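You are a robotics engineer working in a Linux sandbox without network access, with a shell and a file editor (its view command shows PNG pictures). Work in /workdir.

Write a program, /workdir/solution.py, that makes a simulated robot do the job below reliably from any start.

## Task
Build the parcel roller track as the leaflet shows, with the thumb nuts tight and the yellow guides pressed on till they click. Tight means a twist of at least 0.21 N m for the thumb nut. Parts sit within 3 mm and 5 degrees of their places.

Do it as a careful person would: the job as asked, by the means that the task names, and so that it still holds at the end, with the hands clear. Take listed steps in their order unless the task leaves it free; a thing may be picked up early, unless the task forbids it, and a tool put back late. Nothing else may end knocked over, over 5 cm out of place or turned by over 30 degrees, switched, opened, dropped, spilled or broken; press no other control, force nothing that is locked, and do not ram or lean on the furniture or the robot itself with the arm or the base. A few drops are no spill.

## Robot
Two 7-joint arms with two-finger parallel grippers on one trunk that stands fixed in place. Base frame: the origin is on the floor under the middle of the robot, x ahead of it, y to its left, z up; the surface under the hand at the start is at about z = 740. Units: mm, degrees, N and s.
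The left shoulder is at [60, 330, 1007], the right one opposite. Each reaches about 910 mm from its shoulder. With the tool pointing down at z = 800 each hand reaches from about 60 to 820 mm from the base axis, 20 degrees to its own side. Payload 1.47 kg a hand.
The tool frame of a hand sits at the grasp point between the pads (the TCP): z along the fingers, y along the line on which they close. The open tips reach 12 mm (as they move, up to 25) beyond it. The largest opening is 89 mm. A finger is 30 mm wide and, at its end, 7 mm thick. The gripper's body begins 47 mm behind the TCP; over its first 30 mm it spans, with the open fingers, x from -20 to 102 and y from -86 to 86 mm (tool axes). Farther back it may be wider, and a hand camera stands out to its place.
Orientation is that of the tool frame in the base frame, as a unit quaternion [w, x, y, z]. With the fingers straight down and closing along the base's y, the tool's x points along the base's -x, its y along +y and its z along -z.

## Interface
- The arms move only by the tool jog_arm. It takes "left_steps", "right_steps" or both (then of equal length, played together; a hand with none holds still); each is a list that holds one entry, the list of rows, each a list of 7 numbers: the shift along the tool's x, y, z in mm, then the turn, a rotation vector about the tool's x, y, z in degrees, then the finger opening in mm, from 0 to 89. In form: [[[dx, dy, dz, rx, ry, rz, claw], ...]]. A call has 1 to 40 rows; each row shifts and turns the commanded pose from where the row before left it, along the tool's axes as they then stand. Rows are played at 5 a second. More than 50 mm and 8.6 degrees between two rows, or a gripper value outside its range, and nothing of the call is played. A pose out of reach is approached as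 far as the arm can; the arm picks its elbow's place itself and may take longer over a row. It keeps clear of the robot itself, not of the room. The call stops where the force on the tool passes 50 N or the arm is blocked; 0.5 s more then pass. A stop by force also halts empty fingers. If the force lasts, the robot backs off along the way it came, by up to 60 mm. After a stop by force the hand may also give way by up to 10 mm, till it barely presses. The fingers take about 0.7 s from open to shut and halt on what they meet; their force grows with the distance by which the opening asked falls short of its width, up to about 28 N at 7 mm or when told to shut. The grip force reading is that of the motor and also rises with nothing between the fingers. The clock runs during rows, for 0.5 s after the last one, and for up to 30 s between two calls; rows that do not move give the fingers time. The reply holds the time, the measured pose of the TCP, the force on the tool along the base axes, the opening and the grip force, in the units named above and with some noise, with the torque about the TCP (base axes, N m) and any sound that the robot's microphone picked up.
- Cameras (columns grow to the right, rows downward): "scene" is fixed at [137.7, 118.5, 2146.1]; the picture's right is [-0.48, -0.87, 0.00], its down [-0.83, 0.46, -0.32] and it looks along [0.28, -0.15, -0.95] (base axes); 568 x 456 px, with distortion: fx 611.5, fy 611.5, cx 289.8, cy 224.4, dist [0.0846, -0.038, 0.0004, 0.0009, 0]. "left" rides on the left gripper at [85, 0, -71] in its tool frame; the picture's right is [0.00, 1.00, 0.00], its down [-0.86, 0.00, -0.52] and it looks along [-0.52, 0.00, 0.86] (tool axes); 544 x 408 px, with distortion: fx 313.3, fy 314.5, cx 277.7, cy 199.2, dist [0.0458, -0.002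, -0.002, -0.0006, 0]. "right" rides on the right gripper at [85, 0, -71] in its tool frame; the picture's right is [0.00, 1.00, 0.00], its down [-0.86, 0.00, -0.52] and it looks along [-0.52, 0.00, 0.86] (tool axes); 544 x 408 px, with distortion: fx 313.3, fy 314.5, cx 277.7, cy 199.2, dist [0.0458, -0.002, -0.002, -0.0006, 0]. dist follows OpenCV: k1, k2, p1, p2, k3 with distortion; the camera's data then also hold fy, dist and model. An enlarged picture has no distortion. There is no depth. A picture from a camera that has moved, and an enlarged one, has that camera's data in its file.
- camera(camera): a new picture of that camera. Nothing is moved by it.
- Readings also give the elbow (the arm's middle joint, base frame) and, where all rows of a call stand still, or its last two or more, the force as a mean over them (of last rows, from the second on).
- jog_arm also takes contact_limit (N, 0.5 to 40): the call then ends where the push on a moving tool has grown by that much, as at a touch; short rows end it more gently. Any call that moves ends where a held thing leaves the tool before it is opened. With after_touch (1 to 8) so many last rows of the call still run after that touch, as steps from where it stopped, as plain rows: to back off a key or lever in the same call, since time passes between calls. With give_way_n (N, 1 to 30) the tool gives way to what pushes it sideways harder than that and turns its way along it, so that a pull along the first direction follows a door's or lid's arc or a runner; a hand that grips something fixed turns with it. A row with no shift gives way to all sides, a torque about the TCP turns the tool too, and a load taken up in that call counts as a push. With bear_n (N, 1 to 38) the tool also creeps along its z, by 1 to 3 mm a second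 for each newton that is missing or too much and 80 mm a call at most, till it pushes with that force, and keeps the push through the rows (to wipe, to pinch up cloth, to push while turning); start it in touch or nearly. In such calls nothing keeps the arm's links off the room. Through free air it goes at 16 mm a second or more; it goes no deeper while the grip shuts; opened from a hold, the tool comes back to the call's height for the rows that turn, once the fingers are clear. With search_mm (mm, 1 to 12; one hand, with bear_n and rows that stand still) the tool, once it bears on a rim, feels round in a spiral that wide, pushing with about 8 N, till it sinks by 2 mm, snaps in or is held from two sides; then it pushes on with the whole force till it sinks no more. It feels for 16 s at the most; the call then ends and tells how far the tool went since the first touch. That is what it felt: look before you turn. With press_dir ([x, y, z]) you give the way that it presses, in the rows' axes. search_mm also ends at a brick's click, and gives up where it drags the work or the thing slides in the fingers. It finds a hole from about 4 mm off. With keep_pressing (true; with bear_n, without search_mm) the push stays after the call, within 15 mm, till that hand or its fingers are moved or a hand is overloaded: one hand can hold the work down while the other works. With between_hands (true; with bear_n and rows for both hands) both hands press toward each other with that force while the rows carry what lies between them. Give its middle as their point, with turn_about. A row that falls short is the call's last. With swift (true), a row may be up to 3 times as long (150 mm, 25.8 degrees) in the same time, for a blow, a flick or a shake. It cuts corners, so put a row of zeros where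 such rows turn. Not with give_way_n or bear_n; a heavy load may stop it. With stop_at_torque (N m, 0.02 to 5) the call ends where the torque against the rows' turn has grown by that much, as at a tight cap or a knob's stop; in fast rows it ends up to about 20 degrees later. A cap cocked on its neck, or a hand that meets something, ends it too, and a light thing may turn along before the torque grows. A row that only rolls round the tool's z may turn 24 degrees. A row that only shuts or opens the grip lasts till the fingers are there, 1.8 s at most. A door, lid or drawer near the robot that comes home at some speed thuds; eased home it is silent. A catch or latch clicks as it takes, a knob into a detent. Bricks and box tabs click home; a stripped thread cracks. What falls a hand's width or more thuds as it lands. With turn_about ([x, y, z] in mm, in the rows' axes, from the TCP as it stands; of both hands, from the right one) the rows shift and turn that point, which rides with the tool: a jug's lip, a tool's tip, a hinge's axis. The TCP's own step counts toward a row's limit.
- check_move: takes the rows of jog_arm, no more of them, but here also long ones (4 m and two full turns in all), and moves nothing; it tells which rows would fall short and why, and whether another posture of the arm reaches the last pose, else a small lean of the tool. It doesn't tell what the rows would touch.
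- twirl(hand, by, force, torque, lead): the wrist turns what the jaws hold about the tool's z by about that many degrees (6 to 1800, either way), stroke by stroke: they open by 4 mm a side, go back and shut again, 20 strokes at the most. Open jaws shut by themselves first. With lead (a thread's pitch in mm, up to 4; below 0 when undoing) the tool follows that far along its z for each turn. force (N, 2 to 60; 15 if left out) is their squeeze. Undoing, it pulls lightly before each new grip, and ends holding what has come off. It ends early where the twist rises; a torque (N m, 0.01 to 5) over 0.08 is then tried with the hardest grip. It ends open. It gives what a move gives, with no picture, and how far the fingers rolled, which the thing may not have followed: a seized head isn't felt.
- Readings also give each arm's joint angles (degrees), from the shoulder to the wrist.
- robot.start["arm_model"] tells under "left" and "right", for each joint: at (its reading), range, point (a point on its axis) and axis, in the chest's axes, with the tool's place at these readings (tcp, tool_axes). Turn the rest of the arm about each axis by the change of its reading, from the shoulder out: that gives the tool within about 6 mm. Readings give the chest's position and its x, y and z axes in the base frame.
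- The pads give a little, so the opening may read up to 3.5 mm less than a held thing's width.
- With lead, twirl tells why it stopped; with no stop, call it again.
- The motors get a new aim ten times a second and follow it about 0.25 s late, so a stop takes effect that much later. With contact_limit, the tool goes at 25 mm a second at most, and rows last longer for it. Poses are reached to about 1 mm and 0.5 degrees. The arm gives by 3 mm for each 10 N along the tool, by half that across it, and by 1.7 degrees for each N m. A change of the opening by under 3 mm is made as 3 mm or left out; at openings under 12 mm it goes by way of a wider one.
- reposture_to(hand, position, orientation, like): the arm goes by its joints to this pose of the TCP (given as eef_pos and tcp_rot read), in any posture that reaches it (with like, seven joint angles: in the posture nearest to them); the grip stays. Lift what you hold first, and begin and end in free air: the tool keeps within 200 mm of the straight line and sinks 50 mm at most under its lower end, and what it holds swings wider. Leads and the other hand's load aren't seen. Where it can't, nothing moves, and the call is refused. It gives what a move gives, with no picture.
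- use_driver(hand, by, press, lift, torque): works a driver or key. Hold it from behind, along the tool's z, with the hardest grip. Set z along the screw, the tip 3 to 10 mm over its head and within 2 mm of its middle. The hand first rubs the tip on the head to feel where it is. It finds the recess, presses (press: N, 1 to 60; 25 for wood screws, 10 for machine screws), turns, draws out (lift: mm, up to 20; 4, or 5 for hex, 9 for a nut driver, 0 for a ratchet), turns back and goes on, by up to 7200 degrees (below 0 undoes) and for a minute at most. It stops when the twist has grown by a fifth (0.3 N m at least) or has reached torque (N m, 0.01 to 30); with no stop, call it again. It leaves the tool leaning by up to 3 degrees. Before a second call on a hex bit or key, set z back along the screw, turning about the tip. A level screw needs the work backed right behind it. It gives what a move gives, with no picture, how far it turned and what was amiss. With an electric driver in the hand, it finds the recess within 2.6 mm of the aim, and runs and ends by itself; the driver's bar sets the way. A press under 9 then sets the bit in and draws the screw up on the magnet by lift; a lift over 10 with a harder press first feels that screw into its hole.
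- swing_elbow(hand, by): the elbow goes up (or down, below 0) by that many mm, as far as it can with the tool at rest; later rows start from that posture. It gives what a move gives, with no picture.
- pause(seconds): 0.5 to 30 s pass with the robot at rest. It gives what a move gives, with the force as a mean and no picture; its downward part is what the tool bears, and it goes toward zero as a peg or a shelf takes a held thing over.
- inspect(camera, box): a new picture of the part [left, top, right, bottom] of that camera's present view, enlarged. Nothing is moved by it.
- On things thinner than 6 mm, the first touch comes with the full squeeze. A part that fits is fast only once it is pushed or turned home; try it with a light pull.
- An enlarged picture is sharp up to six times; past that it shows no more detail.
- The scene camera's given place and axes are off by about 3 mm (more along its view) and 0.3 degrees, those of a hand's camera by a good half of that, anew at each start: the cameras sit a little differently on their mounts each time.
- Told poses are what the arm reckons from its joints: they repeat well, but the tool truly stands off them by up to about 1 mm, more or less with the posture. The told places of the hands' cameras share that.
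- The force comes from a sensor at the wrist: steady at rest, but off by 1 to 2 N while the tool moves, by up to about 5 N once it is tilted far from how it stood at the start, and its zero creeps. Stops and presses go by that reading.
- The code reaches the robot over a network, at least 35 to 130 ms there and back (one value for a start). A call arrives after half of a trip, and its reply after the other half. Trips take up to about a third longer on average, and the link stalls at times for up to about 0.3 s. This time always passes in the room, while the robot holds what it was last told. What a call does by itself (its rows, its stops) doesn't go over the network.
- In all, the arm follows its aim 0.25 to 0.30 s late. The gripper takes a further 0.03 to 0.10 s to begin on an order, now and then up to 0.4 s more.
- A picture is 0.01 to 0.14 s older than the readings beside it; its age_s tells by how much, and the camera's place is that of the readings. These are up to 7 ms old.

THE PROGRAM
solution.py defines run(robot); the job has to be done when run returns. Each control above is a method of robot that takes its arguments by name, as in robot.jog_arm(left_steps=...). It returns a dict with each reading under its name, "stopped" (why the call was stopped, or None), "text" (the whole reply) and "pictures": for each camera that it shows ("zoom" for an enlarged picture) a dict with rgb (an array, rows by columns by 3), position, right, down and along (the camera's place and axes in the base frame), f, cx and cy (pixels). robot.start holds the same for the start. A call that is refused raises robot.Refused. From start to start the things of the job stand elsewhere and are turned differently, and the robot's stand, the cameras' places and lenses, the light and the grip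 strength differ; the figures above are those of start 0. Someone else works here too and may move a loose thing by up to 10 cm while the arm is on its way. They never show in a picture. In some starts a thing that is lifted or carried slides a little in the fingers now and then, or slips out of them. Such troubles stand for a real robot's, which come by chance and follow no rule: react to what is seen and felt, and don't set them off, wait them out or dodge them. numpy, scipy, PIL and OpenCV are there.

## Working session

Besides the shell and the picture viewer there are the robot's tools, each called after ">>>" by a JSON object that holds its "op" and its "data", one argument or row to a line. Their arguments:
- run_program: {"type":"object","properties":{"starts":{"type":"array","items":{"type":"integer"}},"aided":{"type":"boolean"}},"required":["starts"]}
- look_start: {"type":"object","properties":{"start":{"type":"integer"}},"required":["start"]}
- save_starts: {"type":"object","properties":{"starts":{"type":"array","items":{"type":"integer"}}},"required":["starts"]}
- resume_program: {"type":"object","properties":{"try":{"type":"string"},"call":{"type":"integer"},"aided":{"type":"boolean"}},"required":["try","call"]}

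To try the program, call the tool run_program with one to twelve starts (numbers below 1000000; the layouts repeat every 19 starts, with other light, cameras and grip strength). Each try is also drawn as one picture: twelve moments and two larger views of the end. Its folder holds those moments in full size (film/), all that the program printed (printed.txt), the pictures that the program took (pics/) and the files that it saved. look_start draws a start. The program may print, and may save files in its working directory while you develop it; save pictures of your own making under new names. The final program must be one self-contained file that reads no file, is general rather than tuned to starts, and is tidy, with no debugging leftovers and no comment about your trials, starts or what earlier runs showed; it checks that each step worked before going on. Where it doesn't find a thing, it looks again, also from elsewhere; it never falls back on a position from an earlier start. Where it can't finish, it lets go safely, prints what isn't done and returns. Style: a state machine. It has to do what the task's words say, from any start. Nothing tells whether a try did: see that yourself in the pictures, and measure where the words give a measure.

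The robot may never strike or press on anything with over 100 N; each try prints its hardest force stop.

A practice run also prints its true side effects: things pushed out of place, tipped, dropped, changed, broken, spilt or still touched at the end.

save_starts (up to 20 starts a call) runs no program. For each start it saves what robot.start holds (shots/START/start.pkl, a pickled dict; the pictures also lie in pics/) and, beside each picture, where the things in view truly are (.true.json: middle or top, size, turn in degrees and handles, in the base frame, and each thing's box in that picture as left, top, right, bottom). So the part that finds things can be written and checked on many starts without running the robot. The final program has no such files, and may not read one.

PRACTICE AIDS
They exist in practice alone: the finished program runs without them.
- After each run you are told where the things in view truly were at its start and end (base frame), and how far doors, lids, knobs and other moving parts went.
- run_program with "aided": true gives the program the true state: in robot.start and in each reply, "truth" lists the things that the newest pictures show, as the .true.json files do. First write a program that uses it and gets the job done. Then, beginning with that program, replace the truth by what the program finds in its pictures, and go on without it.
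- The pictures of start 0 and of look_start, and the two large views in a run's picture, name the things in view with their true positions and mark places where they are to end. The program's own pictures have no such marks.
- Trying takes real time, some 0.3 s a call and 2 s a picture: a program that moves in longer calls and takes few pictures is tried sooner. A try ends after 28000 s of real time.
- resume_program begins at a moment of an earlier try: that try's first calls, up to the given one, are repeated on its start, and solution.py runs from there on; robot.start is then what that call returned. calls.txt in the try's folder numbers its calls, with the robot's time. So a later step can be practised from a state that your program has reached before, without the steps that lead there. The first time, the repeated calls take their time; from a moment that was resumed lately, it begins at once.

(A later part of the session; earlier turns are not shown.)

```bash
cd /workdir/dev/src; cat 00_head.py 10_shapes.py 20_vision.py
```

```text
"""Builds the parcel roller track: rails, thumb nuts, rollers, side guides and end stop.

Things are found by fitting the edges of their models to the pictures, roughly in the scene
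camera and then finely in a hand camera. The job is a state machine (class Job). Lengths are in
mm, angles in degrees and forces in N; a pose is a 4 x 4 matrix, in the base frame unless stated.
"""
import itertools
import math
import re
from dataclasses import dataclass, replace
from enum import Enum, auto
from functools import cached_property, lru_cache

import cv2
import numpy as np
from scipy.optimize import linear_sum_assignment
from scipy.spatial import ConvexHull
from scipy.spatial.transform import Rotation

TABLE_Z, MAT_Z, BED_Z = 740.0, 749.0, 756.0


# --------------------------------------------------------------------------------------------
# Poses
# --------------------------------------------------------------------------------------------

def make_pose(position, axes):
    pose = np.eye(4)
    pose[:3, :3], pose[:3, 3] = axes, position
    return pose


def shift(x=0.0, y=0.0, z=0.0):
    return make_pose((x, y, z), np.eye(3))


def turn(x=0.0, y=0.0, z=0.0):
    """The pose that turns by the rotation vector (x, y, z)."""
    return make_pose((0, 0, 0), cv2.Rodrigues(np.radians([x, y, z]))[0])


def twist(six):
    return shift(*six[:3]) @ turn(*six[3:])


def untwist(pose):
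    return np.r_[pose[:3, 3], Rotation.from_matrix(pose[:3, :3]).as_rotvec(degrees=True)]


def invert(pose):
    return make_pose(-pose[:3, :3].T @ pose[:3, 3], pose[:3, :3].T)


def place(pose, points):
    return np.asarray(points, float) @ pose[:3, :3].T + pose[:3, 3]


def raised(pose, by):
    return shift(z=by) @ pose


def heading_of(vector):
    return math.degrees(math.atan2(vector[1], vector[0]))


def wrap(angle, period=360.0):
    return (angle + period / 2) % period - period / 2


def levelled(pose):
    """The pose with its z set upright."""
    return shift(*pose[:3, 3]) @ turn(z=heading_of(pose[:3, 0]))


def angle_between(a, b):
    return math.degrees(math.acos(max(-1.0, min(1.0, float(np.dot(a, b))))))


def apart(a, b):
    return float(np.linalg.norm(a[:3, 3] - b[:3, 3]))


def ramp(value, zero, one):
    return np.clip((value - zero) / (one - zero), 0.0, 1.0)
# --------------------------------------------------------------------------------------------
# Models of the things
# --------------------------------------------------------------------------------------------

METAL, BLACK, YELLOW, RED, BLUE, WHITE, SHADE = range(7)


def block(xs, ys, zs):
    return np.array(list(itertools.product(xs, ys, zs)), float)


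def lathe(profile, at=(0.0, 0.0), sides=24, lobes=0.0):
    """Corners of a round body along z from (radius, z) pairs; lobes is the height of six ribs."""
    angle = np.arange(sides) * 2 * np.pi / sides
    ribs = lobes * np.cos(6 * angle)
    return np.vstack([np.c_[at[0] + (r + ribs) * np.cos(angle), at[1] + (r + ribs) * np.sin(angle),
                            np.full(sides, z)] for r, z in profile])


class Solid:
    """A convex piece of a thing, in one paint."""

    def __init__(self, paint, corners):
        self.paint, self.corners = paint, np.asarray(corners, float)
        self.hull = ConvexHull(self.corners)
        planes = np.unique(self.hull.equations.round(4), axis=0)
        self.normals, self.offsets = planes[:, :3], planes[:, 3]

    def depth(self, points):
        """How far outside the points lie; below 0 is inside."""
        return (points @ self.normals.T + self.offsets).max(axis=-1)

    def hides(self, eye, points):
        at_eye = self.normals @ eye + self.offsets + 0.04
        fall = at_eye - (points @ self.normals.T + self.offsets + 0.04)
        crossing = at_eye / np.where(np.abs(fall) < 1e-9, 1e-9, fall)
        enters = np.where(fall > -1e-9, crossing, 0.0).max(axis=1).clip(min=0.0)
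        leaves = np.where(fall <= -1e-9, crossing, 1.0).min(axis=1).clip(max=1.0)
        return enters < leaves

    def cover(self, points, up, margin):
        """How far the points have to go along up for all to stay clear of the solid by margin."""
        rate = self.normals @ up
        rate[np.abs(rate) < 1e-6] = 1e-6
        crossing = (margin - self.offsets - points @ self.normals.T) / rate
        enters, leaves = crossing[:, rate < 0].max(axis=1), crossing[:, rate > 0].min(axis=1)
        return leaves[enters < leaves].max(initial=-np.inf)

    def edge_samples(self):
        """Rows of: point, step along the edge, the normals of its two faces, paint."""
        rows, normals, facets = [], self.hull.equations[:, :3], self.hull.simplices
        for a, neighbours in enumerate(self.hull.neighbors):
            for b in neighbours[neighbours > a]:
                if normals[a] @ normals[b] < 0.9999:
                    start, end = self.corners[np.intersect1d(facets[a], facets[b])]
                    count = math.ceil(np.linalg.norm(end - start) ** 0.6 / 1.2)
                    step = (end - start) / count
                    rows += [np.r_[start + (k + 0.5) * step, step, normals[a], normals[b],
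                                   self.paint] for k in range(count)]
        return np.array(rows)


class Shape:
    """A thing as a union of convex solids."""

    def __init__(self, solids):
        self.solids = solids
        self.corners = np.vstack([solid.corners for solid in solids])
        self.low, self.high = self.corners.min(axis=0), self.corners.max(axis=0)
        self.size = self.high - self.low
        self.box = block(*zip(self.low, self.high))

    @cached_property
    def edges(self):
        """Samples of the edges that are not buried in another solid."""
        kept = []
        for solid in self.solids:
            rows = solid.edge_samples()
            for other in self.solids:
                if other is not solid:
                    rows = rows[other.depth(rows[:, :3]) > 0.03]
            kept.append(rows)
        return np.vstack(kept)

    @cached_property
    def skin(self):
        """Points on the shape, about 4 mm apart along its edges."""
        points = np.vstack([self.corners, self.edges[:, :3]])
        return points[np.unique((points / 4).round(), axis=0, return_index=True)[1]]

    def moved(self, pose):
        return Shape([Solid(solid.paint, place(pose, solid.corners)) for solid in self.solids])

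    def laid(self, rotation):
        """The shape turned, with its origin in the middle of its box."""
        turned = self.moved(rotation)
        return turned.moved(shift(*-(turned.low + turned.high) / 2))


STUD_X, STUD_Y, STUD_HEIGHT, SOCKET_X = 152.0, 66.0, 17.0, 152.0
NOTCH_XS = 38.0 * np.arange(-3, 4)
MAT_RANGES = ((-451, 451), (-231, 131))     # along the bed's x and y, as it lies at the start
TABLE_RANGES = ((-660, 660), (-330, 230))
LEAFLET_RANGES = ((-300, 300), (145, 545))


def room_shape():
    """The table, the mat and the leaflet's tent, in the frame of the bed at the start."""
    table, (front, back) = TABLE_Z - BED_Z, LEAFLET_RANGES[1]
    return Shape([Solid(SHADE, block((-1000, 1000), (-400, 800), (-60, table))),
                  Solid(SHADE, block(*MAT_RANGES, (table, MAT_Z - BED_Z))),
                  Solid(WHITE, [(x, y, z) for x in LEAFLET_RANGES[0]
                                for y, z in ((front, table), ((front + back) / 2, 140), (back, table))])])


def bed_shape():
    """The bed; its origin is the middle of its top and x runs along the arrow."""
    solids = [Solid(BLUE, block((-180, 180), (-85, 85), (-7, 0))),
              Solid(WHITE, block((-60, 20), (-8, 8), (0.1, 0.2))),
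              Solid(WHITE, [(x, y, z) for x, y in ((18, -22.5), (18, 22.5), (60, 0))
                            for z in (0.1, 0.2)]),
              Solid(BLUE, block((SOCKET_X - 9.4, SOCKET_X + 9.4), (-28.4, 28.4), (-1, 19.7))),
              Solid(METAL, block((SOCKET_X - 9.5, SOCKET_X + 9.5), (-28.5, 28.5), (19.8, 19.9)))]
    for at in itertools.product((-STUD_X, STUD_X), (-STUD_Y, STUD_Y)):
        solids.append(Solid(METAL, lathe([(3.9, -1), (3.9, STUD_HEIGHT - 0.7)], at, sides=12)))
    return Shape(solids)


def rail_shape():
    solids = [Solid(METAL, block((-166, 166), (-13, 13), (0, 4))),
              Solid(METAL, block((-128, 128), (-4, 4), (2, 19)))]
    walls = np.r_[-128.0, NOTCH_XS, 128.0]
    for left, right in zip(walls, walls[1:]):
        start, end = float(left > -128), float(right < 128)
        solids.append(Solid(METAL, np.vstack([
            block((left + 3.3 * start, right - 3.3 * end), (-4, 4), (2, 26)),
            block((left + 6.3 * start, right - 6.3 * end), (-4, 4), (34,))])))
    for x in (-STUD_X, STUD_X):
        solids.append(Solid(SHADE, lathe([(4.8, 4.1), (4.8, 4.2)], (x, 0), sides=12)))
    return Shape(solids)


def nut_shape():
    return Shape([Solid(BLACK, lathe([(8.6, 0), (8.6, 20)])),
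                  Solid(BLACK, lathe([(12.7, 17.5), (14.85, 23.5), (14.85, 33.7), (13.5, 37)],
                                     sides=36, lobes=0.8))])


def roller_shape():
    solids = [Solid(METAL, lathe([(11.55, -56), (12.55, -55), (12.55, 55), (11.55, 56)]))]
    for end in (-1, 1):
        solids += [Solid(BLACK, lathe([(5, 55.5 * end), (5, 60.5 * end), (4.5, 61 * end)], sides=12)),
                   Solid(METAL, lathe([(2.85, 60.5 * end), (2.85, 71 * end)], sides=12))]
    return Shape(solids).moved(turn(y=90))


def guide_shape():
    """A bar, and under it the two lips that snap onto a rail."""
    ends = (-127.7, 127.7)
    return Shape([Solid(YELLOW, block(ends, (-6.7, 6.7), (5.5, 21))),
                  *(Solid(YELLOW, block(ends, (4.3 * side, 6.7 * side), (0, 6))) for side in (-1, 1))])


def stop_shape():
    return Shape([Solid(RED, np.vstack([block((-25, 25), (-6, 6), (-29, 29)),
                                        block((-23.5, 23.5), (-4.5, 4.5), (-31, 31))]))])


def tip_reach(opening):
    """How far the finger tips stand beyond the TCP."""
    return float(np.interp(opening, (0, 20, 35, 45, 60, 89), (23.9, 24.8, 24.2, 23.1, 20.7, 12.0)))


def finger_blocks(opening):
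    """Corners of the fingers' tips, shanks and links, in the tool frame."""
    inner, tip = opening / 2, tip_reach(opening)
    pieces = []
    for side in (-1, 1):
        def slab(thickness, *heights):
            return block((-15, 15), (side * inner, side * (inner + thickness)), heights)
        pieces += [slab(6.5, tip, tip - 18), slab(12, tip - 17, tip - 40),
                   np.vstack([slab(16, tip - 38), slab(48 - inner / 4, tip - 68)])]
    return pieces


@lru_cache
def hand_points(opening):
    """Points on the fingers, the gripper's body, its camera and the wrist, in the tool frame."""
    pieces = finger_blocks(opening) + [block((-20, 20), (-60, 60), (-47, -110)),
                                       block((20, 102), (-18, 18), (-50, -95)),
                                       block((-45, 45), (-45, 45), (-110, -250))]
    shape = Shape([Solid(BLACK, corners) for corners in pieces])
    return np.vstack([shape.corners, shape.skin])


def open_finger_tips():
    """The outline of the fully open finger tips that a hand camera sees, in the tool frame."""
    solids = []
    for side in (-1, 1):
        solids += [Solid(BLACK, block((-0.7, 14.3), (side * 46.3, side * 52.45), (-5.4, 11.55))),
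                   Solid(BLACK, block((-14.7, 13.3), (side * 44.45, side * 47.3), (-21.4, 11.05)))]
    shape = Shape(solids).moved(invert(CAMERA_TILT) @ shift(0.42, 0, -0.69))
    x, _, z = place(CAMERA_TILT, shape.edges[:, :3]).T
    shape.edges = shape.edges[(z > -5) | ((x < -2) & (z > -20))]
    return shape


CAMERA_TILT = turn(y=-31.2)
CAMERA_IN_TOOL = shift(85, 0, -71) @ CAMERA_TILT @ turn(z=90)
OPEN_FINGER_TIPS = open_finger_tips()
ROOM, BED = room_shape(), bed_shape()
CHOCKS = Shape([Solid(SHADE, block((-29, 29), (-18, 18), (-12.3, -4.7)))])      # under a roller


@dataclass(frozen=True, eq=False)
class Lie:
    """A way in which a part can rest. Its z is up, and the fingers close on it along y."""
    shape: Shape
    roll: float             # about x, from the upright lie to this one
    width: float            # between the pads
    depth: float            # of the finger tips under its top
    spots: tuple = (0,)     # along x, where it may be gripped
    ways: tuple = (0,)      # headings to try, from that of its look from above
    list_angle: float = 0   # about x, by which it leans at rest
    is_round: bool = False


def make_lie(shape, rotation, *rest, **named):
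    return Lie(shape.laid(turn(z=rotation[2]) @ turn(*rotation[:2])), rotation[0], *rest, **named)


@dataclass(frozen=True, eq=False)
class Kind:
    name: str
    paint: int
    lies: tuple             # the upright one first
    bar: tuple              # length and width of its look from above, and that look's height
    entry: float            # how far it sinks between first meeting its place and resting there
    proud: float            # how much too high it rests until it is made fast
    pecks: tuple            # steps along x and y and about z by which to feel for its place

    @property
    def upright(self):
        return self.lies[0]

    @property
    def is_long(self):
        return self.upright.shape.size[0] > 100


RAIL_SPOTS = (0, -19, 19, -57, 57, -95, 95)
GUIDE_SPOTS = (0, -25, 25, -50, 50, -75, 75)
RAIL = Kind("rail", METAL,
            (make_lie(rail_shape(), (0, 0, 0), 8, 24, RAIL_SPOTS),
             make_lie(rail_shape(), (90, 0, 0), 34, 23, RAIL_SPOTS, (0, 180), list_angle=16.7)),
            (332, 26, 753), 17, 0, (1.2, 1.2, 0.4))
NUT = Kind("thumb nut", BLACK,
           (make_lie(nut_shape(), (0, 0, 0), 31, 13, ways=(0, 30), is_round=True),
            make_lie(nut_shape(), (0, 90, 0), 31, 22, (5,), tuple(range(0, 360, 30))),
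            make_lie(nut_shape(), (0, 180, 0), 31, 30, ways=(0, 30), is_round=True)),
           (26, 26, 774), 6, 7, (1.5, 1.5, 0))
ROLLER = Kind("roller", METAL,
              (make_lie(roller_shape(), (0, 0, 0), 25, 16, (0, -15, 15, -30, 30)),),
              (113, 25, 762), 15, 0, (1.2, 1.5, 0))
GUIDE = Kind("side guide", YELLOW,
             (make_lie(guide_shape(), (0, 0, 0), 14, 12, GUIDE_SPOTS),
              make_lie(guide_shape(), (90, 0, 0), 21, 11, GUIDE_SPOTS, (0, 180)),
              make_lie(guide_shape(), (180, 0, 0), 14, 16, GUIDE_SPOTS)),
             (256, 14, 760), 4, 1.3, (0, 1.3, 0.5))
STOP = Kind("end stop", RED,
            (make_lie(stop_shape(), (0, 0, 0), 12, 22, ways=(0, 90)),
             make_lie(stop_shape(), (0, 90, 0), 12, 22, (0, 15), (0, 90)),
             make_lie(stop_shape(), (90, 0, 90), 50, 10, (0, 15), (0, 45, 90, 135))),
            (50, 14, 775), 20, 0, (1.3, 1.3, 0))
# --------------------------------------------------------------------------------------------
# Vision: fitting models to pictures
# --------------------------------------------------------------------------------------------

SEEN, PLAINLY_SEEN, WELL_SEEN = 0.27, 0.37, 0.45     # degrees to which a model matches a picture


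def sample(image, uv):
    flat = uv.reshape(len(uv), -1, 2).astype(np.float32)
    values = cv2.remap(image, flat, None, cv2.INTER_LINEAR, borderMode=cv2.BORDER_REPLICATE)
    return values.reshape(uv.shape[:-1] + image.shape[2:])


def edge_field(rgb):
    """Per pixel the doubled direction of the colour gradient; its length nears 1 at an edge."""
    level = cv2.blur(rgb.mean(axis=2), (5, 5))[..., None] + 15.0
    gx, gy = (cv2.Sobel(rgb, cv2.CV_32F, *order) / (8 * level) for order in ((1, 0), (0, 1)))
    xx, yy, xy = (gx * gx).sum(axis=2), (gy * gy).sum(axis=2), (gx * gy).sum(axis=2)
    total = xx + yy + 6 * np.median(xx + yy) + 0.03 ** 2
    return np.dstack([(xx - yy) / total, 2 * xy / total]).astype(np.float32)


def paint_field(rgb):
    """Per pixel how well it matches each paint, from 0 to 1."""
    red, green, blue = np.moveaxis(np.log(rgb + 3.0), 2, 0)
    warm, cool = red - green + 0.1, blue - green
    tinge = np.maximum(np.abs(warm), np.abs(cool))
    light = rgb.max(axis=2)
    mat = light[(tinge < 0.1) & (light > 55)]
    light = light / (np.percentile(mat, 40) if mat.size > 500 else 100.0)
    grey = ramp(tinge, 0.36, 0.22)
    paints = {METAL: grey * ramp(light, 0.25, 0.45),
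              BLACK: ramp(light, 0.72, 0.52) * ramp(tinge, 0.6, 0.35) * ramp(cool - warm, 0.5, 0.3),
              YELLOW: ramp(cool + warm, -0.35, -0.6) * ramp(cool, -0.4, -0.6) * ramp(warm, 0.75, 0.55),
              RED: ramp(warm, 0.55, 0.85) * ramp(cool, -0.75, -0.45),
              BLUE: ramp(cool - warm, 0.2, 0.4),
              WHITE: grey * ramp(light, 0.8, 1.1),
              SHADE: ramp(light, 1.3, 0.8)}
    return np.dstack([paints[paint] for paint in sorted(paints)]).astype(np.float32)


@dataclass
class Outline:
    """The edges of a shape that one view shows."""
    view: "View"
    points: np.ndarray      # in the shape's frame
    normals: np.ndarray     # in the picture, pointing away from the shape
    weights: np.ndarray
    paints: np.ndarray
    rim: np.ndarray         # on the silhouette, as opposed to a crease

    def pixels(self, pose):
        return self.view.pixel(place(pose, self.points))

    def slopes(self, pose):
        """How the pixels move with each of the pose's six freedoms."""
        here = self.pixels(pose)
        return np.stack([(self.pixels(pose @ twist(step)) - here) / 0.05
                         for step in 0.05 * np.eye(6)], axis=-1)

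    def paint_match(self, uv):
        """Whether the paint lies inside the edge and, at a rim, not outside. uv is (n, k, 2)."""
        height, width, count = self.view.paints.shape
        found = []
        for side in (-2.0, 2.0):
            u, v = np.moveaxis(np.rint(uv + side * self.normals[:, None]).astype(int), -1, 0)
            index = (v.clip(0, height - 1) * width + u.clip(0, width - 1)) * count
            found.append(self.view.paints.ravel()[index + self.paints[:, None]])
        plain = self.rim & (self.paints != METAL) & (self.paints != SHADE)
        return (0.1 + 0.9 * found[0]) * (1.0 - 0.6 * plain[:, None] * found[1])

    def response(self, uv):
        """How well the picture shows each edge at the pixels uv, from 0 to 1."""
        edges = sample(self.view.edges, uv)
        nx, ny = self.normals[:, :1], self.normals[:, 1:]
        along_normal = edges[..., 0] * (nx * nx - ny * ny) + edges[..., 1] * 2 * nx * ny
        return along_normal.clip(min=0.0) * self.paint_match(uv)

    def nearest_edges(self, pose, radius):
        """The best edge within radius pixels of each sample: its pixel and its quality."""
        offsets = np.arange(-radius - 1, radius + 1.01, 0.5)
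        line = self.pixels(pose)[:, None] + offsets[:, None] * self.normals[:, None]
        sideways = self.normals[:, None, ::-1] * (1, -1)
        colour = sum(sample(self.view.rgb, line + s * sideways) for s in (-1, 0, 1)) / 3
        slope = np.linalg.norm(colour[:, 2:] - colour[:, :-2], axis=2)
        before, peak, after = slope[:, :-2], slope[:, 1:-1], slope[:, 2:]
        line, offsets = line[:, 2:-2], offsets[2:-2]
        quality = peak / (peak + 0.06 * colour[:, 2:-2].mean(axis=2) + 1.5) * self.response(line)
        quality *= (peak >= before) & (peak > after)
        best = np.arange(len(line)), (quality * np.exp(-(offsets / radius) ** 2)).argmax(axis=1)
        bend = np.minimum(before[best] - 2 * peak[best] + after[best], -1e-6)
        finer = (0.25 * (before[best] - after[best]) / bend).clip(-0.25, 0.25)
        return line[best] + finer[:, None] * self.normals, quality[best]


class View:
    """A picture with its camera. blind marks the pixels that show the robot itself."""

    def __init__(self, picture):
        self.pose = make_pose(picture["position"],
                              np.c_[picture["right"], picture["down"], picture["along"]])
        self.focus = np.array([picture["f"], picture.get("fy", picture["f"])], float)
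        self.centre = np.array([picture["cx"], picture["cy"]], float) - 0.5
        self.dist = picture.get("dist")
        self.rgb = cv2.GaussianBlur(np.asarray(picture["rgb"], np.float32), (0, 0), 0.7)
        self.blind = np.zeros(self.rgb.shape[:2], np.uint8)

    @cached_property
    def edges(self):
        return edge_field(self.rgb)

    @cached_property
    def paints(self):
        return paint_field(self.rgb)

    def pixel(self, points):
        """Where points of the base frame show; those behind the camera land far outside."""
        local = (points - self.pose[:3, 3]) @ self.pose[:3, :3]
        flat = (local[..., :2] / local[..., 2:].clip(min=1.0)).clip(-2.0, 2.0)
        if self.dist is not None:
            k1, k2, p1, p2, k3 = self.dist
            x, y = flat[..., 0], flat[..., 1]
            r2 = x * x + y * y
            gain = 1 + r2 * (k1 + r2 * (k2 + r2 * k3))
            flat = np.stack([x * gain + 2 * p1 * x * y + p2 * (r2 + 2 * x * x),
                             y * gain + p1 * (r2 + 2 * y * y) + 2 * p2 * x * y], axis=-1)
        return self.centre + self.focus * flat

    def shows(self, uv, margin=4):
        height, width = self.blind.shape
        u, v = np.moveaxis(np.rint(uv).astype(int), -1, 0)
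        inside = (u >= margin) & (u < width - margin) & (v >= margin) & (v < height - margin)
        return inside & (self.blind[v.clip(0, height - 1), u.clip(0, width - 1)] == 0)

    def mask(self, bodies):
        """The pixels that convex bodies, given by their corners, cover; with a small margin."""
        covered = np.zeros_like(self.blind)
        for corners in bodies:
            cv2.fillConvexPoly(covered, cv2.convexHull(self.pixel(corners).round().astype(np.int32)), 1)
        return cv2.dilate(covered, np.ones((9, 9)))

    def outline(self, shape, pose, others=()):
        """The visible edges of the shape; others holds the (shape, pose) pairs that may hide it."""
        rows, eye = shape.edges, place(invert(pose), self.pose[:3, 3])
        sight = eye - rows[:, :3]
        sight /= np.linalg.norm(sight, axis=1, keepdims=True)
        first, second = (sight * rows[:, 6:9]).sum(axis=1), (sight * rows[:, 9:12]).sum(axis=1)
        rim = first * second <= 0
        sharp = ((rows[:, 6:9] * rows[:, 9:12]).sum(axis=1) < 0.85) & (rows[:, 12] != BLACK)
        keep = np.where(sharp, np.maximum(first, second) > 0.35, rim)
        keep &= self.shows(self.pixel(place(pose, rows[:, :3])))
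        rows, rim = rows[keep], rim[keep]
        for other, other_pose in [(shape, pose), *others]:
            to_other = invert(other_pose)
            eye, points = place(to_other, self.pose[:3, 3]), place(to_other @ pose, rows[:, :3])
            seen = ~np.any([solid.hides(eye, points) for solid in other.solids], axis=0)
            rows, rim = rows[seen], rim[seen]
        here = self.pixel(place(pose, rows[:, :3]))
        run = self.pixel(place(pose, rows[:, :3] + rows[:, 3:6])) - here
        outward = self.pixel(place(pose, rows[:, :3] + rows[:, 6:9] + rows[:, 9:12])) - here
        length = np.linalg.norm(run, axis=1) + 1e-9
        normals = run[:, ::-1] * (1, -1) / length[:, None]
        normals *= np.where((normals * outward).sum(axis=1) < 0, -1, 1)[:, None]
        weights = np.minimum(length / 4, 1) * np.where(rim, 1, 0.8) * unstacked(here, normals, length, rim)
        keep = weights > 0
        return Outline(self, rows[keep, :3], normals[keep], weights[keep],
                       rows[keep, 12].astype(int), rim[keep])


def unstacked(uv, normals, lengths, rim):
    """Weights that let edges too close to tell apart count once, as the outermost rim among them."""
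    tangents = normals[:, ::-1] * (1, -1)
    outside = uv @ normals.T - (uv * normals).sum(axis=1)
    along = uv @ tangents.T - (uv * tangents).sum(axis=1)
    alike = normals @ normals.T
    twins = (np.abs(outside) < 2.5) & (np.abs(along) <= lengths / 2 + 1e-6) & (np.abs(alike) > 0.9)
    keep = ~(twins & rim & (~rim[:, None] | ((outside < -0.01) & (alike > 0)))).any(axis=1)
    return keep / (twins & keep).sum(axis=1).clip(min=1)


@dataclass
class Fit:
    pose: np.ndarray
    match: float        # the share of the expected edges that the pictures show
    amount: float       # how many edge samples were expected


def outlines_of(views, shape, pose, others):
    near = [(other, at) for other, at in others
            if apart(at, pose) < 100 + (other.size.max() + shape.size.max()) / 2]
    return [o for o in (view.outline(shape, pose, near) for view in views) if len(o.points)]


def judge(views, shape, pose, others=()):
    """How well the views show the shape at this pose. Each of its four sides has to show."""
    shown, amounts = np.zeros(4), np.zeros(4)
    for outline in outlines_of(views, shape, pose, others):
        here = outline.pixels(pose)
        target, quality = outline.nearest_edges(pose, 1.5)
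        seen = np.sqrt(quality) * np.exp(-((target - here) ** 2).sum(axis=1) / 1.5 ** 2)
        lengthwise = (outline.pixels(pose @ shift(x=1)) - here).mean(axis=0)
        angles = np.degrees(np.arctan2(*outline.normals.T[::-1])) - heading_of(lengthwise)
        sides = np.rint(angles / 90).astype(int) % 4
        shown += np.bincount(sides, outline.weights * seen, 4)
        amounts += np.bincount(sides, outline.weights, 4)
    if not amounts.any():
        return Fit(pose, 0.0, 0.0)
    shares = np.log(shown / amounts.clip(min=1e-6) + 0.05)
    return Fit(pose, math.exp(np.average(shares, weights=amounts.clip(max=8))) - 0.05, amounts.sum())


def search(view, shape, pose, spans, others=()):
    """The best pose on grids that reach spans along each of the six freedoms, two at a time."""
    outlines = outlines_of([view], shape, pose, others)
    if not outlines:
        return pose
    outline, best = outlines[0], np.zeros(6)
    slopes, grids = outline.slopes(pose), {}
    for axis in np.flatnonzero(spans):
        pixels = spans[axis] * np.percentile(np.linalg.norm(slopes[..., axis], axis=1), 80)
        grids[axis] = np.linspace(-spans[axis], spans[axis], 2 * int(min(pixels / 1.4, 14)) + 3)
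    pairs = [pair for pair in ((1, 5), (0, 1), (2, 4), (0, 2), (0, 5)) if set(pair) <= set(grids)]
    for pair in (pairs or [tuple(grids)]) * 2:
        values = np.array(list(itertools.product(*(grids[axis] for axis in pair))))
        trials = np.tile(best, (len(values), 1))
        trials[:, pair] = values
        turns = Rotation.from_rotvec(trials[:, 3:], degrees=True).as_matrix()
        points = (turns @ outline.points.T).transpose(2, 0, 1) + trials[:, :3]
        scores = outline.weights @ outline.response(view.pixel(place(pose, points)))
        scores *= 1 - 0.03 * ((values / np.take(spans, pair)) ** 2).sum(axis=1)
        best = trials[scores.argmax()]
    return pose @ twist(best)


def refine(views, shape, pose, spread, others=(), prior=None):
    """Pulls the model's edges onto the pictures'. spread is the doubt in prior's six freedoms."""
    to_prior = invert(pose if prior is None else prior)
    stiffness = np.diag(1.0 / np.square(spread))
    for radius in (3.0, 2.0, 1.5):
        outlines = outlines_of(views, shape, pose, others)
        targets = [outline.nearest_edges(pose, radius) for outline in outlines]
        for _ in range(3):
            normal, pull = stiffness.copy(), -stiffness @ untwist(to_prior @ pose)
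            for outline, (target, quality) in zip(outlines, targets):
                miss = ((target - outline.pixels(pose)) * outline.normals).sum(axis=1)
                slopes = np.einsum("ni,nij->nj", outline.normals, outline.slopes(pose))
                weights = outline.weights * quality / (1 + (miss / (0.35 * radius)) ** 2)
                normal += slopes.T @ (slopes * weights[:, None])
                pull += slopes.T @ (weights * miss)
            pose = pose @ twist(np.linalg.solve(normal, pull))
    return judge(views, shape, pose, others)
```

```bash
cd /workdir/dev/src; cat 25_table.py 30_survey.py
```

```text
# --------------------------------------------------------------------------------------------
# What is known of the table
# --------------------------------------------------------------------------------------------

@dataclass(eq=False)
class Part:
    """A loose part. pose is that of its lie's shape."""
    kind: Kind
    lie: Lie
    pose: np.ndarray


@dataclass(eq=False)
class Slot:
    """A place on the bed. Its poses are in the bed's frame."""
    kind: Kind
    home: np.ndarray
    found: np.ndarray = None    # where its part was last seen; None while it is empty
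    engaged: bool = False       # whether making it fast has begun
    done: bool = False
    tries: int = 0


def make_slots():
    """All places in the leaflet's order; within a step the far side and the arrow's head first."""
    sides, across = (STUD_Y, -STUD_Y), turn(z=90)
    return [*(Slot(RAIL, shift(0, y, 17)) for y in sides),
            *(Slot(NUT, shift(x, y, 22.5)) for x in (STUD_X, -STUD_X) for y in sides),
            *(Slot(ROLLER, shift(x, 0, 22) @ across) for x in NOTCH_XS[::-1]),
            *(Slot(GUIDE, shift(0, y, 39.5)) for y in sides),
            Slot(STOP, shift(SOCKET_X, 0, 31) @ across)]


def within(ranges, point):
    return all(low <= value <= high for (low, high), value in zip(ranges, point))


def overlap(things, points, margin):
    """How far the points have to rise to clear the (shape, pose) pairs; below 0 they are clear."""
    most = -np.inf
    for shape, pose in things:
        to_shape = invert(pose)
        local, reach = place(to_shape, points), margin + 1 + 60 * math.hypot(*to_shape[:2, 2])
        near = local[np.all((local > shape.low - (reach, reach, np.inf))
                            & (local < shape.high + (reach, reach, 200)), axis=1)]
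        if len(near):
            most = max(most, *(solid.cover(near, to_shape[:3, 2], margin) for solid in shape.solids))
    return most


class Table:
    """The poses of the room, the bed, the parts laid on it and the loose parts."""

    def __init__(self, bed):
        self.room = self.bed = bed
        self.slots, self.loose, self.chocks, self.failed_grips = make_slots(), [], [], []
        self.track = BED        # the bed with the rails that lie on it

    def slots_of(self, kind):
        return [slot for slot in self.slots if slot.kind is kind]

    def empty_slots(self, kind):
        return [slot for slot in self.slots_of(kind) if slot.found is None]

    def laid(self, *kinds, but=None):
        return [(slot.kind.upright.shape, self.bed @ slot.found) for slot in self.slots
                if slot.found is not None and slot is not but and (slot.kind in kinds or not kinds)]

    def assembly(self, but=None):
        return [(BED, self.bed), *self.laid(but=but)]

    def things(self, but=None):
        """All that a hand has to stay clear of, but for one slot's or one loose part."""
        rollers = [levelled(part.pose) for part in self.loose if part.kind is ROLLER]
        return [(ROOM, self.room), *self.assembly(but),
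                *((CHOCKS, pose) for pose in self.chocks + rollers),
                *((part.lie.shape, part.pose) for part in self.loose if part is not but)]

    def record(self, slot, found):
        slot.found = found
        if slot.kind is RAIL and found is not None:
            slot.found = shift(*found[:2, 3], slot.home[2, 3]) @ turn(z=heading_of(found[:3, 0]))
        if slot.kind is RAIL:
            rails = [shape.moved(invert(self.bed) @ pose) for shape, pose in self.laid(RAIL)]
            self.track = Shape([solid for shape in (BED, *rails) for solid in shape.solids])

    def seat(self, slot):
        """Where the slot's part belongs in the bed's frame, given how its rails truly lie."""
        rails = [rail for rail in self.slots_of(RAIL)
                 if slot.kind is ROLLER or (slot.kind is GUIDE and rail.home[1, 3] == slot.home[1, 3])]
        offsets = [untwist(rail.found @ invert(rail.home)) for rail in rails]
        return twist(np.mean(offsets, axis=0)) @ slot.home if rails else slot.home

    def misfit(self, slot, found):
        """By how much a part is off its seat: sideways, in height and in angle."""
        off, axis = invert(self.seat(slot)) @ found, 2 if slot.kind is NUT else 0
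        return math.hypot(*off[:2, 3]), off[2, 3], angle_between(off[:3, axis], np.eye(3)[axis])

    def bears(self, shape, pose):
        """Whether both halves of a shape at this pose lie on something, rather than over or in it."""
        things, skin = [(ROOM, self.room), *self.assembly()], shape.skin
        return all(abs(overlap(things, place(pose, skin[side * skin[:, 0] > 0]), 0.0)) < 4
                   for side in (-1, 1))

    def rested(self, lie, pose):
        """The lie, level at the pose's place and heading, on what lies under its middle line."""
        pose = levelled(pose) @ turn(x=lie.list_angle)
        bottom = place(pose, lie.shape.corners)[:, 2].min()
        line = place(pose, np.outer(np.linspace(-0.4, 0.4, 41), lie.shape.size * (1, 0, 0)))
        line[:, 2] = bottom
        return raised(pose, max(TABLE_Z - bottom,
                                overlap([(ROOM, self.room), *self.assembly()], line, 0.0)))
# --------------------------------------------------------------------------------------------
# Vision: finding things anywhere on the table
# --------------------------------------------------------------------------------------------

def stitch(whole, tiles, zoom=2.6):
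    """One large view without distortion, from enlarged parts of the picture whole."""
    height, width = (round(zoom * size) for size in whole["rgb"].shape[:2])
    f, cx, cy = zoom * whole["f"], zoom * whole["cx"], zoom * whole["cy"]
    total, weight = np.zeros((height, width, 3), np.float32), np.zeros((height, width), np.float32)
    for tile in tiles:
        scale = f / tile["f"]
        warp = np.array([[scale, 0, cx - 0.5 - scale * (tile["cx"] - 0.5)],
                         [0, scale, cy - 0.5 - scale * (tile["cy"] - 0.5)]])
        inside = np.pad(np.ones(np.subtract(tile["rgb"].shape[:2], 20), np.uint8), 10)
        fade = cv2.warpAffine(cv2.distanceTransform(inside, cv2.DIST_L1, 3), warp, (width, height))
        total += cv2.warpAffine(tile["rgb"], warp, (width, height)) * fade[..., None]
        weight += fade
    view = View({**tiles[0], "rgb": total / weight.clip(min=1e-3)[..., None],
                 "f": f, "fy": f, "cx": cx, "cy": cy})
    view.blind[weight < 1] = 1
    return view


def bar_candidates(view, paint, bar, centre, ranges, count):
    """Poses where the view, seen from above, looks like a bar of this paint; the best first."""
    length, width, height = bar
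    cell = 2.0 if width < 100 else 5.0
    xs, ys = (np.arange(low, high, cell) for low, high in ranges)
    corner = shift(*centre[:2, 3], height) @ turn(z=heading_of(centre[:3, 0])) @ shift(xs[0], ys[0])
    uv = view.pixel(place(corner, np.dstack([*np.meshgrid(xs - xs[0], ys - ys[0]),
                                             np.zeros((len(ys), len(xs)))])))
    seen = view.shows(uv)
    layers = sample(np.ascontiguousarray(view.paints[..., paint]), uv) * seen
    if paint == METAL:
        layers = np.dstack([layers, edge_field(sample(view.rgb, uv)) * seen[..., None]])
    long, wide = round(length / cell), round(width / cell)
    side = math.ceil(math.hypot(len(xs), len(ys)))
    best, best_angle = np.zeros(seen.shape, np.float32), np.zeros(seen.shape)
    for angle in np.arange(0, 180, 180 / round(long * 0.7) if length > width else 180):
        warp = cv2.getRotationMatrix2D((len(xs) / 2, len(ys) / 2), angle, 1.0)
        warp[:, 2] += (side - len(xs)) / 2, (side - len(ys)) / 2
        turned = cv2.warpAffine(layers, warp, (side, side))
        if paint == METAL:
            double = math.radians(2 * angle)
            across = turned[..., 1] * math.cos(double) + turned[..., 2] * math.sin(double)
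            sides = cv2.dilate(cv2.blur(-across, (long, 1)), np.ones((3, 1)))
            ends = cv2.dilate(cv2.blur(across, (1, wide)), np.ones((1, 3)))
            score = cv2.blur(turned[..., 0], (long, wide)) * sum(
                np.roll(edge, way * (size // 2), axis).clip(min=0) / 4
                for edge, size, axis in ((sides, wide, 0), (ends, long, 1)) for way in (-1, 1))
        else:
            inner = cv2.boxFilter(turned, -1, (long, wide), normalize=False)
            outer = cv2.boxFilter(turned, -1, (long + 12, wide + 12), normalize=False)
            score = inner / (long * wide) - 0.5 * (outer - inner) / (12 * (long + wide + 12))
        score = cv2.warpAffine(score, warp, seen.shape[::-1], flags=cv2.WARP_INVERSE_MAP)
        best_angle[score > best] = angle
        best = np.maximum(best, score)
    found = []
    while len(found) < count and best.max() > 0.2:
        row, column = np.unravel_index(best.argmax(), best.shape)
        found.append(corner @ shift(column * cell, row * cell) @ turn(z=best_angle[row, column]))
        spot = ((float(column), float(row)), (max(long / 2, 12), max(wide, 10)), best_angle[row, column])
        cv2.fillConvexPoly(best, cv2.boxPoints(spot).round().astype(np.int32), 0.0)
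    return found


def find_bed(view):
    """The bed's pose in a view of the whole table, or None."""
    fits = []
    for pose in bar_candidates(view, BLUE, (*BED.size[:2], BED_Z), np.eye(4),
                               ((300, 1050), (-600, 600)), 2):
        for way in (0, 180):
            rough = search(view, BED, pose @ turn(z=way), (15, 15, 0, 0, 0, 4))
            fits.append(refine([view], BED, rough, (10, 10, 5, 0.05, 0.05, 3)))
    best = max(fits, key=lambda fit: fit.match, default=None)
    return best.pose if best and best.match > 0.3 else None


LEVEL_SPREAD = (10, 10, 0.05, 0.05, 0.05, 10)
FREE_SPREAD = (10, 10, 4, 0.3, 2, 10)


def fit_resting(view, kind, guess, table, close_up):
    """The part that rests near the guessed pose, and its fit. In a close-up it may lie aslant."""
    others, eye, results = table.assembly(), view.pose[:3, 3], []
    for lie in kind.lies:
        swing = 16 if not kind.is_long else math.degrees(30 / lie.shape.size[0])
        for way, slant in itertools.product(lie.ways, (0, 12) if close_up else (0,)):
            start = table.rested(lie, guess @ turn(z=way))
            sight = guess[:3, 3] - eye
            start[:2, 3] += (start[2, 3] - guess[2, 3]) * sight[:2] / sight[2]
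            rough = search(view, lie.shape, start, (18, 14, 1.5 * slant, 0, slant, swing), others)
            fit = refine([view], lie.shape, rough, FREE_SPREAD if slant else LEVEL_SPREAD, others)
            doubt = 0.05 * (lie is not kind.upright)
            if slant:
                doubt += 0.06 if table.bears(lie.shape, fit.pose) else 0.25
            results.append((fit.match - doubt, Part(kind, lie, fit.pose), fit))
    return max(results, key=lambda result: result[0])[1:]


def fit_best(view, kind, guesses, table, close_up):
    """The best result of fit_resting for the guesses, which are tried till one fits well."""
    best = None
    for guess in guesses:
        part, fit = fit_resting(view, kind, guess, table, close_up)
        if best is None or fit.match > best[1].match:
            best = part, fit
        if fit.match > WELL_SEEN:
            break
    return best


def look_alikes(kind, guess):
    """The guess and, for a rail, the poses that its even row of notches can be mistaken for."""
    return [guess @ shift(x) for x in ((0, 38, -38, 76, -76) if kind is RAIL else (0,))]


def fit_closely(views, part, table):
    """The part as several close views show it; level on what is under it unless they differ."""
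    others = table.assembly()
    fit = refine(views, part.lie.shape, part.pose, FREE_SPREAD, others)
    level = table.rested(part.lie, fit.pose)
    if abs(level[2, 3] - fit.pose[2, 3]) + abs(fit.pose[2, 0]) * part.lie.shape.high[0] < 7:
        fit = refine(views, part.lie.shape, level, LEVEL_SPREAD, others)
    return way_up(views, replace(part, pose=fit.pose))


def way_up(views, part):
    """A guide with the lie that its upper face shows: plain, with its channel or with its seam."""
    if part.kind is not GUIDE:
        return part
    upright, on_side, upside_down = GUIDE.lies
    ys = np.arange(-6.5, 6.6, 0.5)
    face = block(np.arange(-110, 111, 5), ys, part.lie.shape.high[2:]).reshape(-1, len(ys), 3)
    lines = [sample(view.rgb, uv)[view.shows(uv).all(axis=1), :, :2].sum(axis=2)
             for view in views for uv in [view.pixel(place(part.pose, face))]]
    lines = np.vstack(lines)
    if not len(lines):
        return part
    profile = np.median(lines / lines.max(axis=1, keepdims=True).clip(min=1.0), axis=0)
    if part.lie is on_side:
        seam_on_left = profile[ys > 3].min() < profile[ys < -3].min()
        return replace(part, pose=part.pose @ turn(z=0 if seam_on_left else 180))
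    return replace(part, lie=upside_down if np.ptp(profile[np.abs(ys) <= 4]) > 0.1 else upright)


def paint_out_assembly(view, table):
    """Keeps what is laid already from being taken for a loose part."""
    for (shape, pose), paint in itertools.product(table.assembly(), (METAL, BLACK, YELLOW, RED)):
        bodies = [place(pose, solid.corners) for solid in shape.solids if solid.paint == paint]
        view.paints[view.mask(bodies) > 0, paint] = 0.0


def find_parts(view, table, phantoms):
    """The loose parts still to be laid that the view shows.

    What is found is painted out, so that it is not taken for something else. phantoms holds
    parts that a closer look did not bear out.
    """
    paint_out_assembly(view, table)
    found = []
    for kind in (GUIDE, STOP, RAIL, NUT, ROLLER):
        wanted, rated = len(table.empty_slots(kind)), []
        for guess in bar_candidates(view, kind.paint, kind.bar, table.room, TABLE_RANGES,
                                    2 * wanted + 10) if wanted else ():
            part, fit = fit_best(view, kind, look_alikes(kind, guess), table, False)
            printed = within(LEAFLET_RANGES, place(invert(table.room), part.pose[:3, 3]))
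            doubts = printed + sum(p.kind is kind and apart(p.pose, part.pose) < 15 for p in phantoms)
            if fit.amount > 10:
                rated.append((fit.match * 0.5 ** doubts, part))
            if len(surest(rated, WELL_SEEN)) == wanted:
                break
        for part in surest(rated, 0.2)[:wanted]:
            found.append(part)
            view.paints[view.mask([place(part.pose, part.lie.shape.corners)]) > 0] = 0.0
    return found


def surest(rated, least):
    """Of (sureness, part) pairs the parts above least that do not clash, the surest first."""
    chosen = []
    for sureness, part in sorted(rated, key=lambda entry: -entry[0]):
        if sureness > least and not any(clash(part, other) for other in chosen):
            chosen.append(part)
    return chosen


def clash(a, b):
    """Whether two parts would have to be in the same place."""
    offset = place(invert(b.pose), a.pose[:3, 3])
    return bool(np.all(np.abs(offset[:2]) < 0.75 * b.lie.shape.size[:2]))
```

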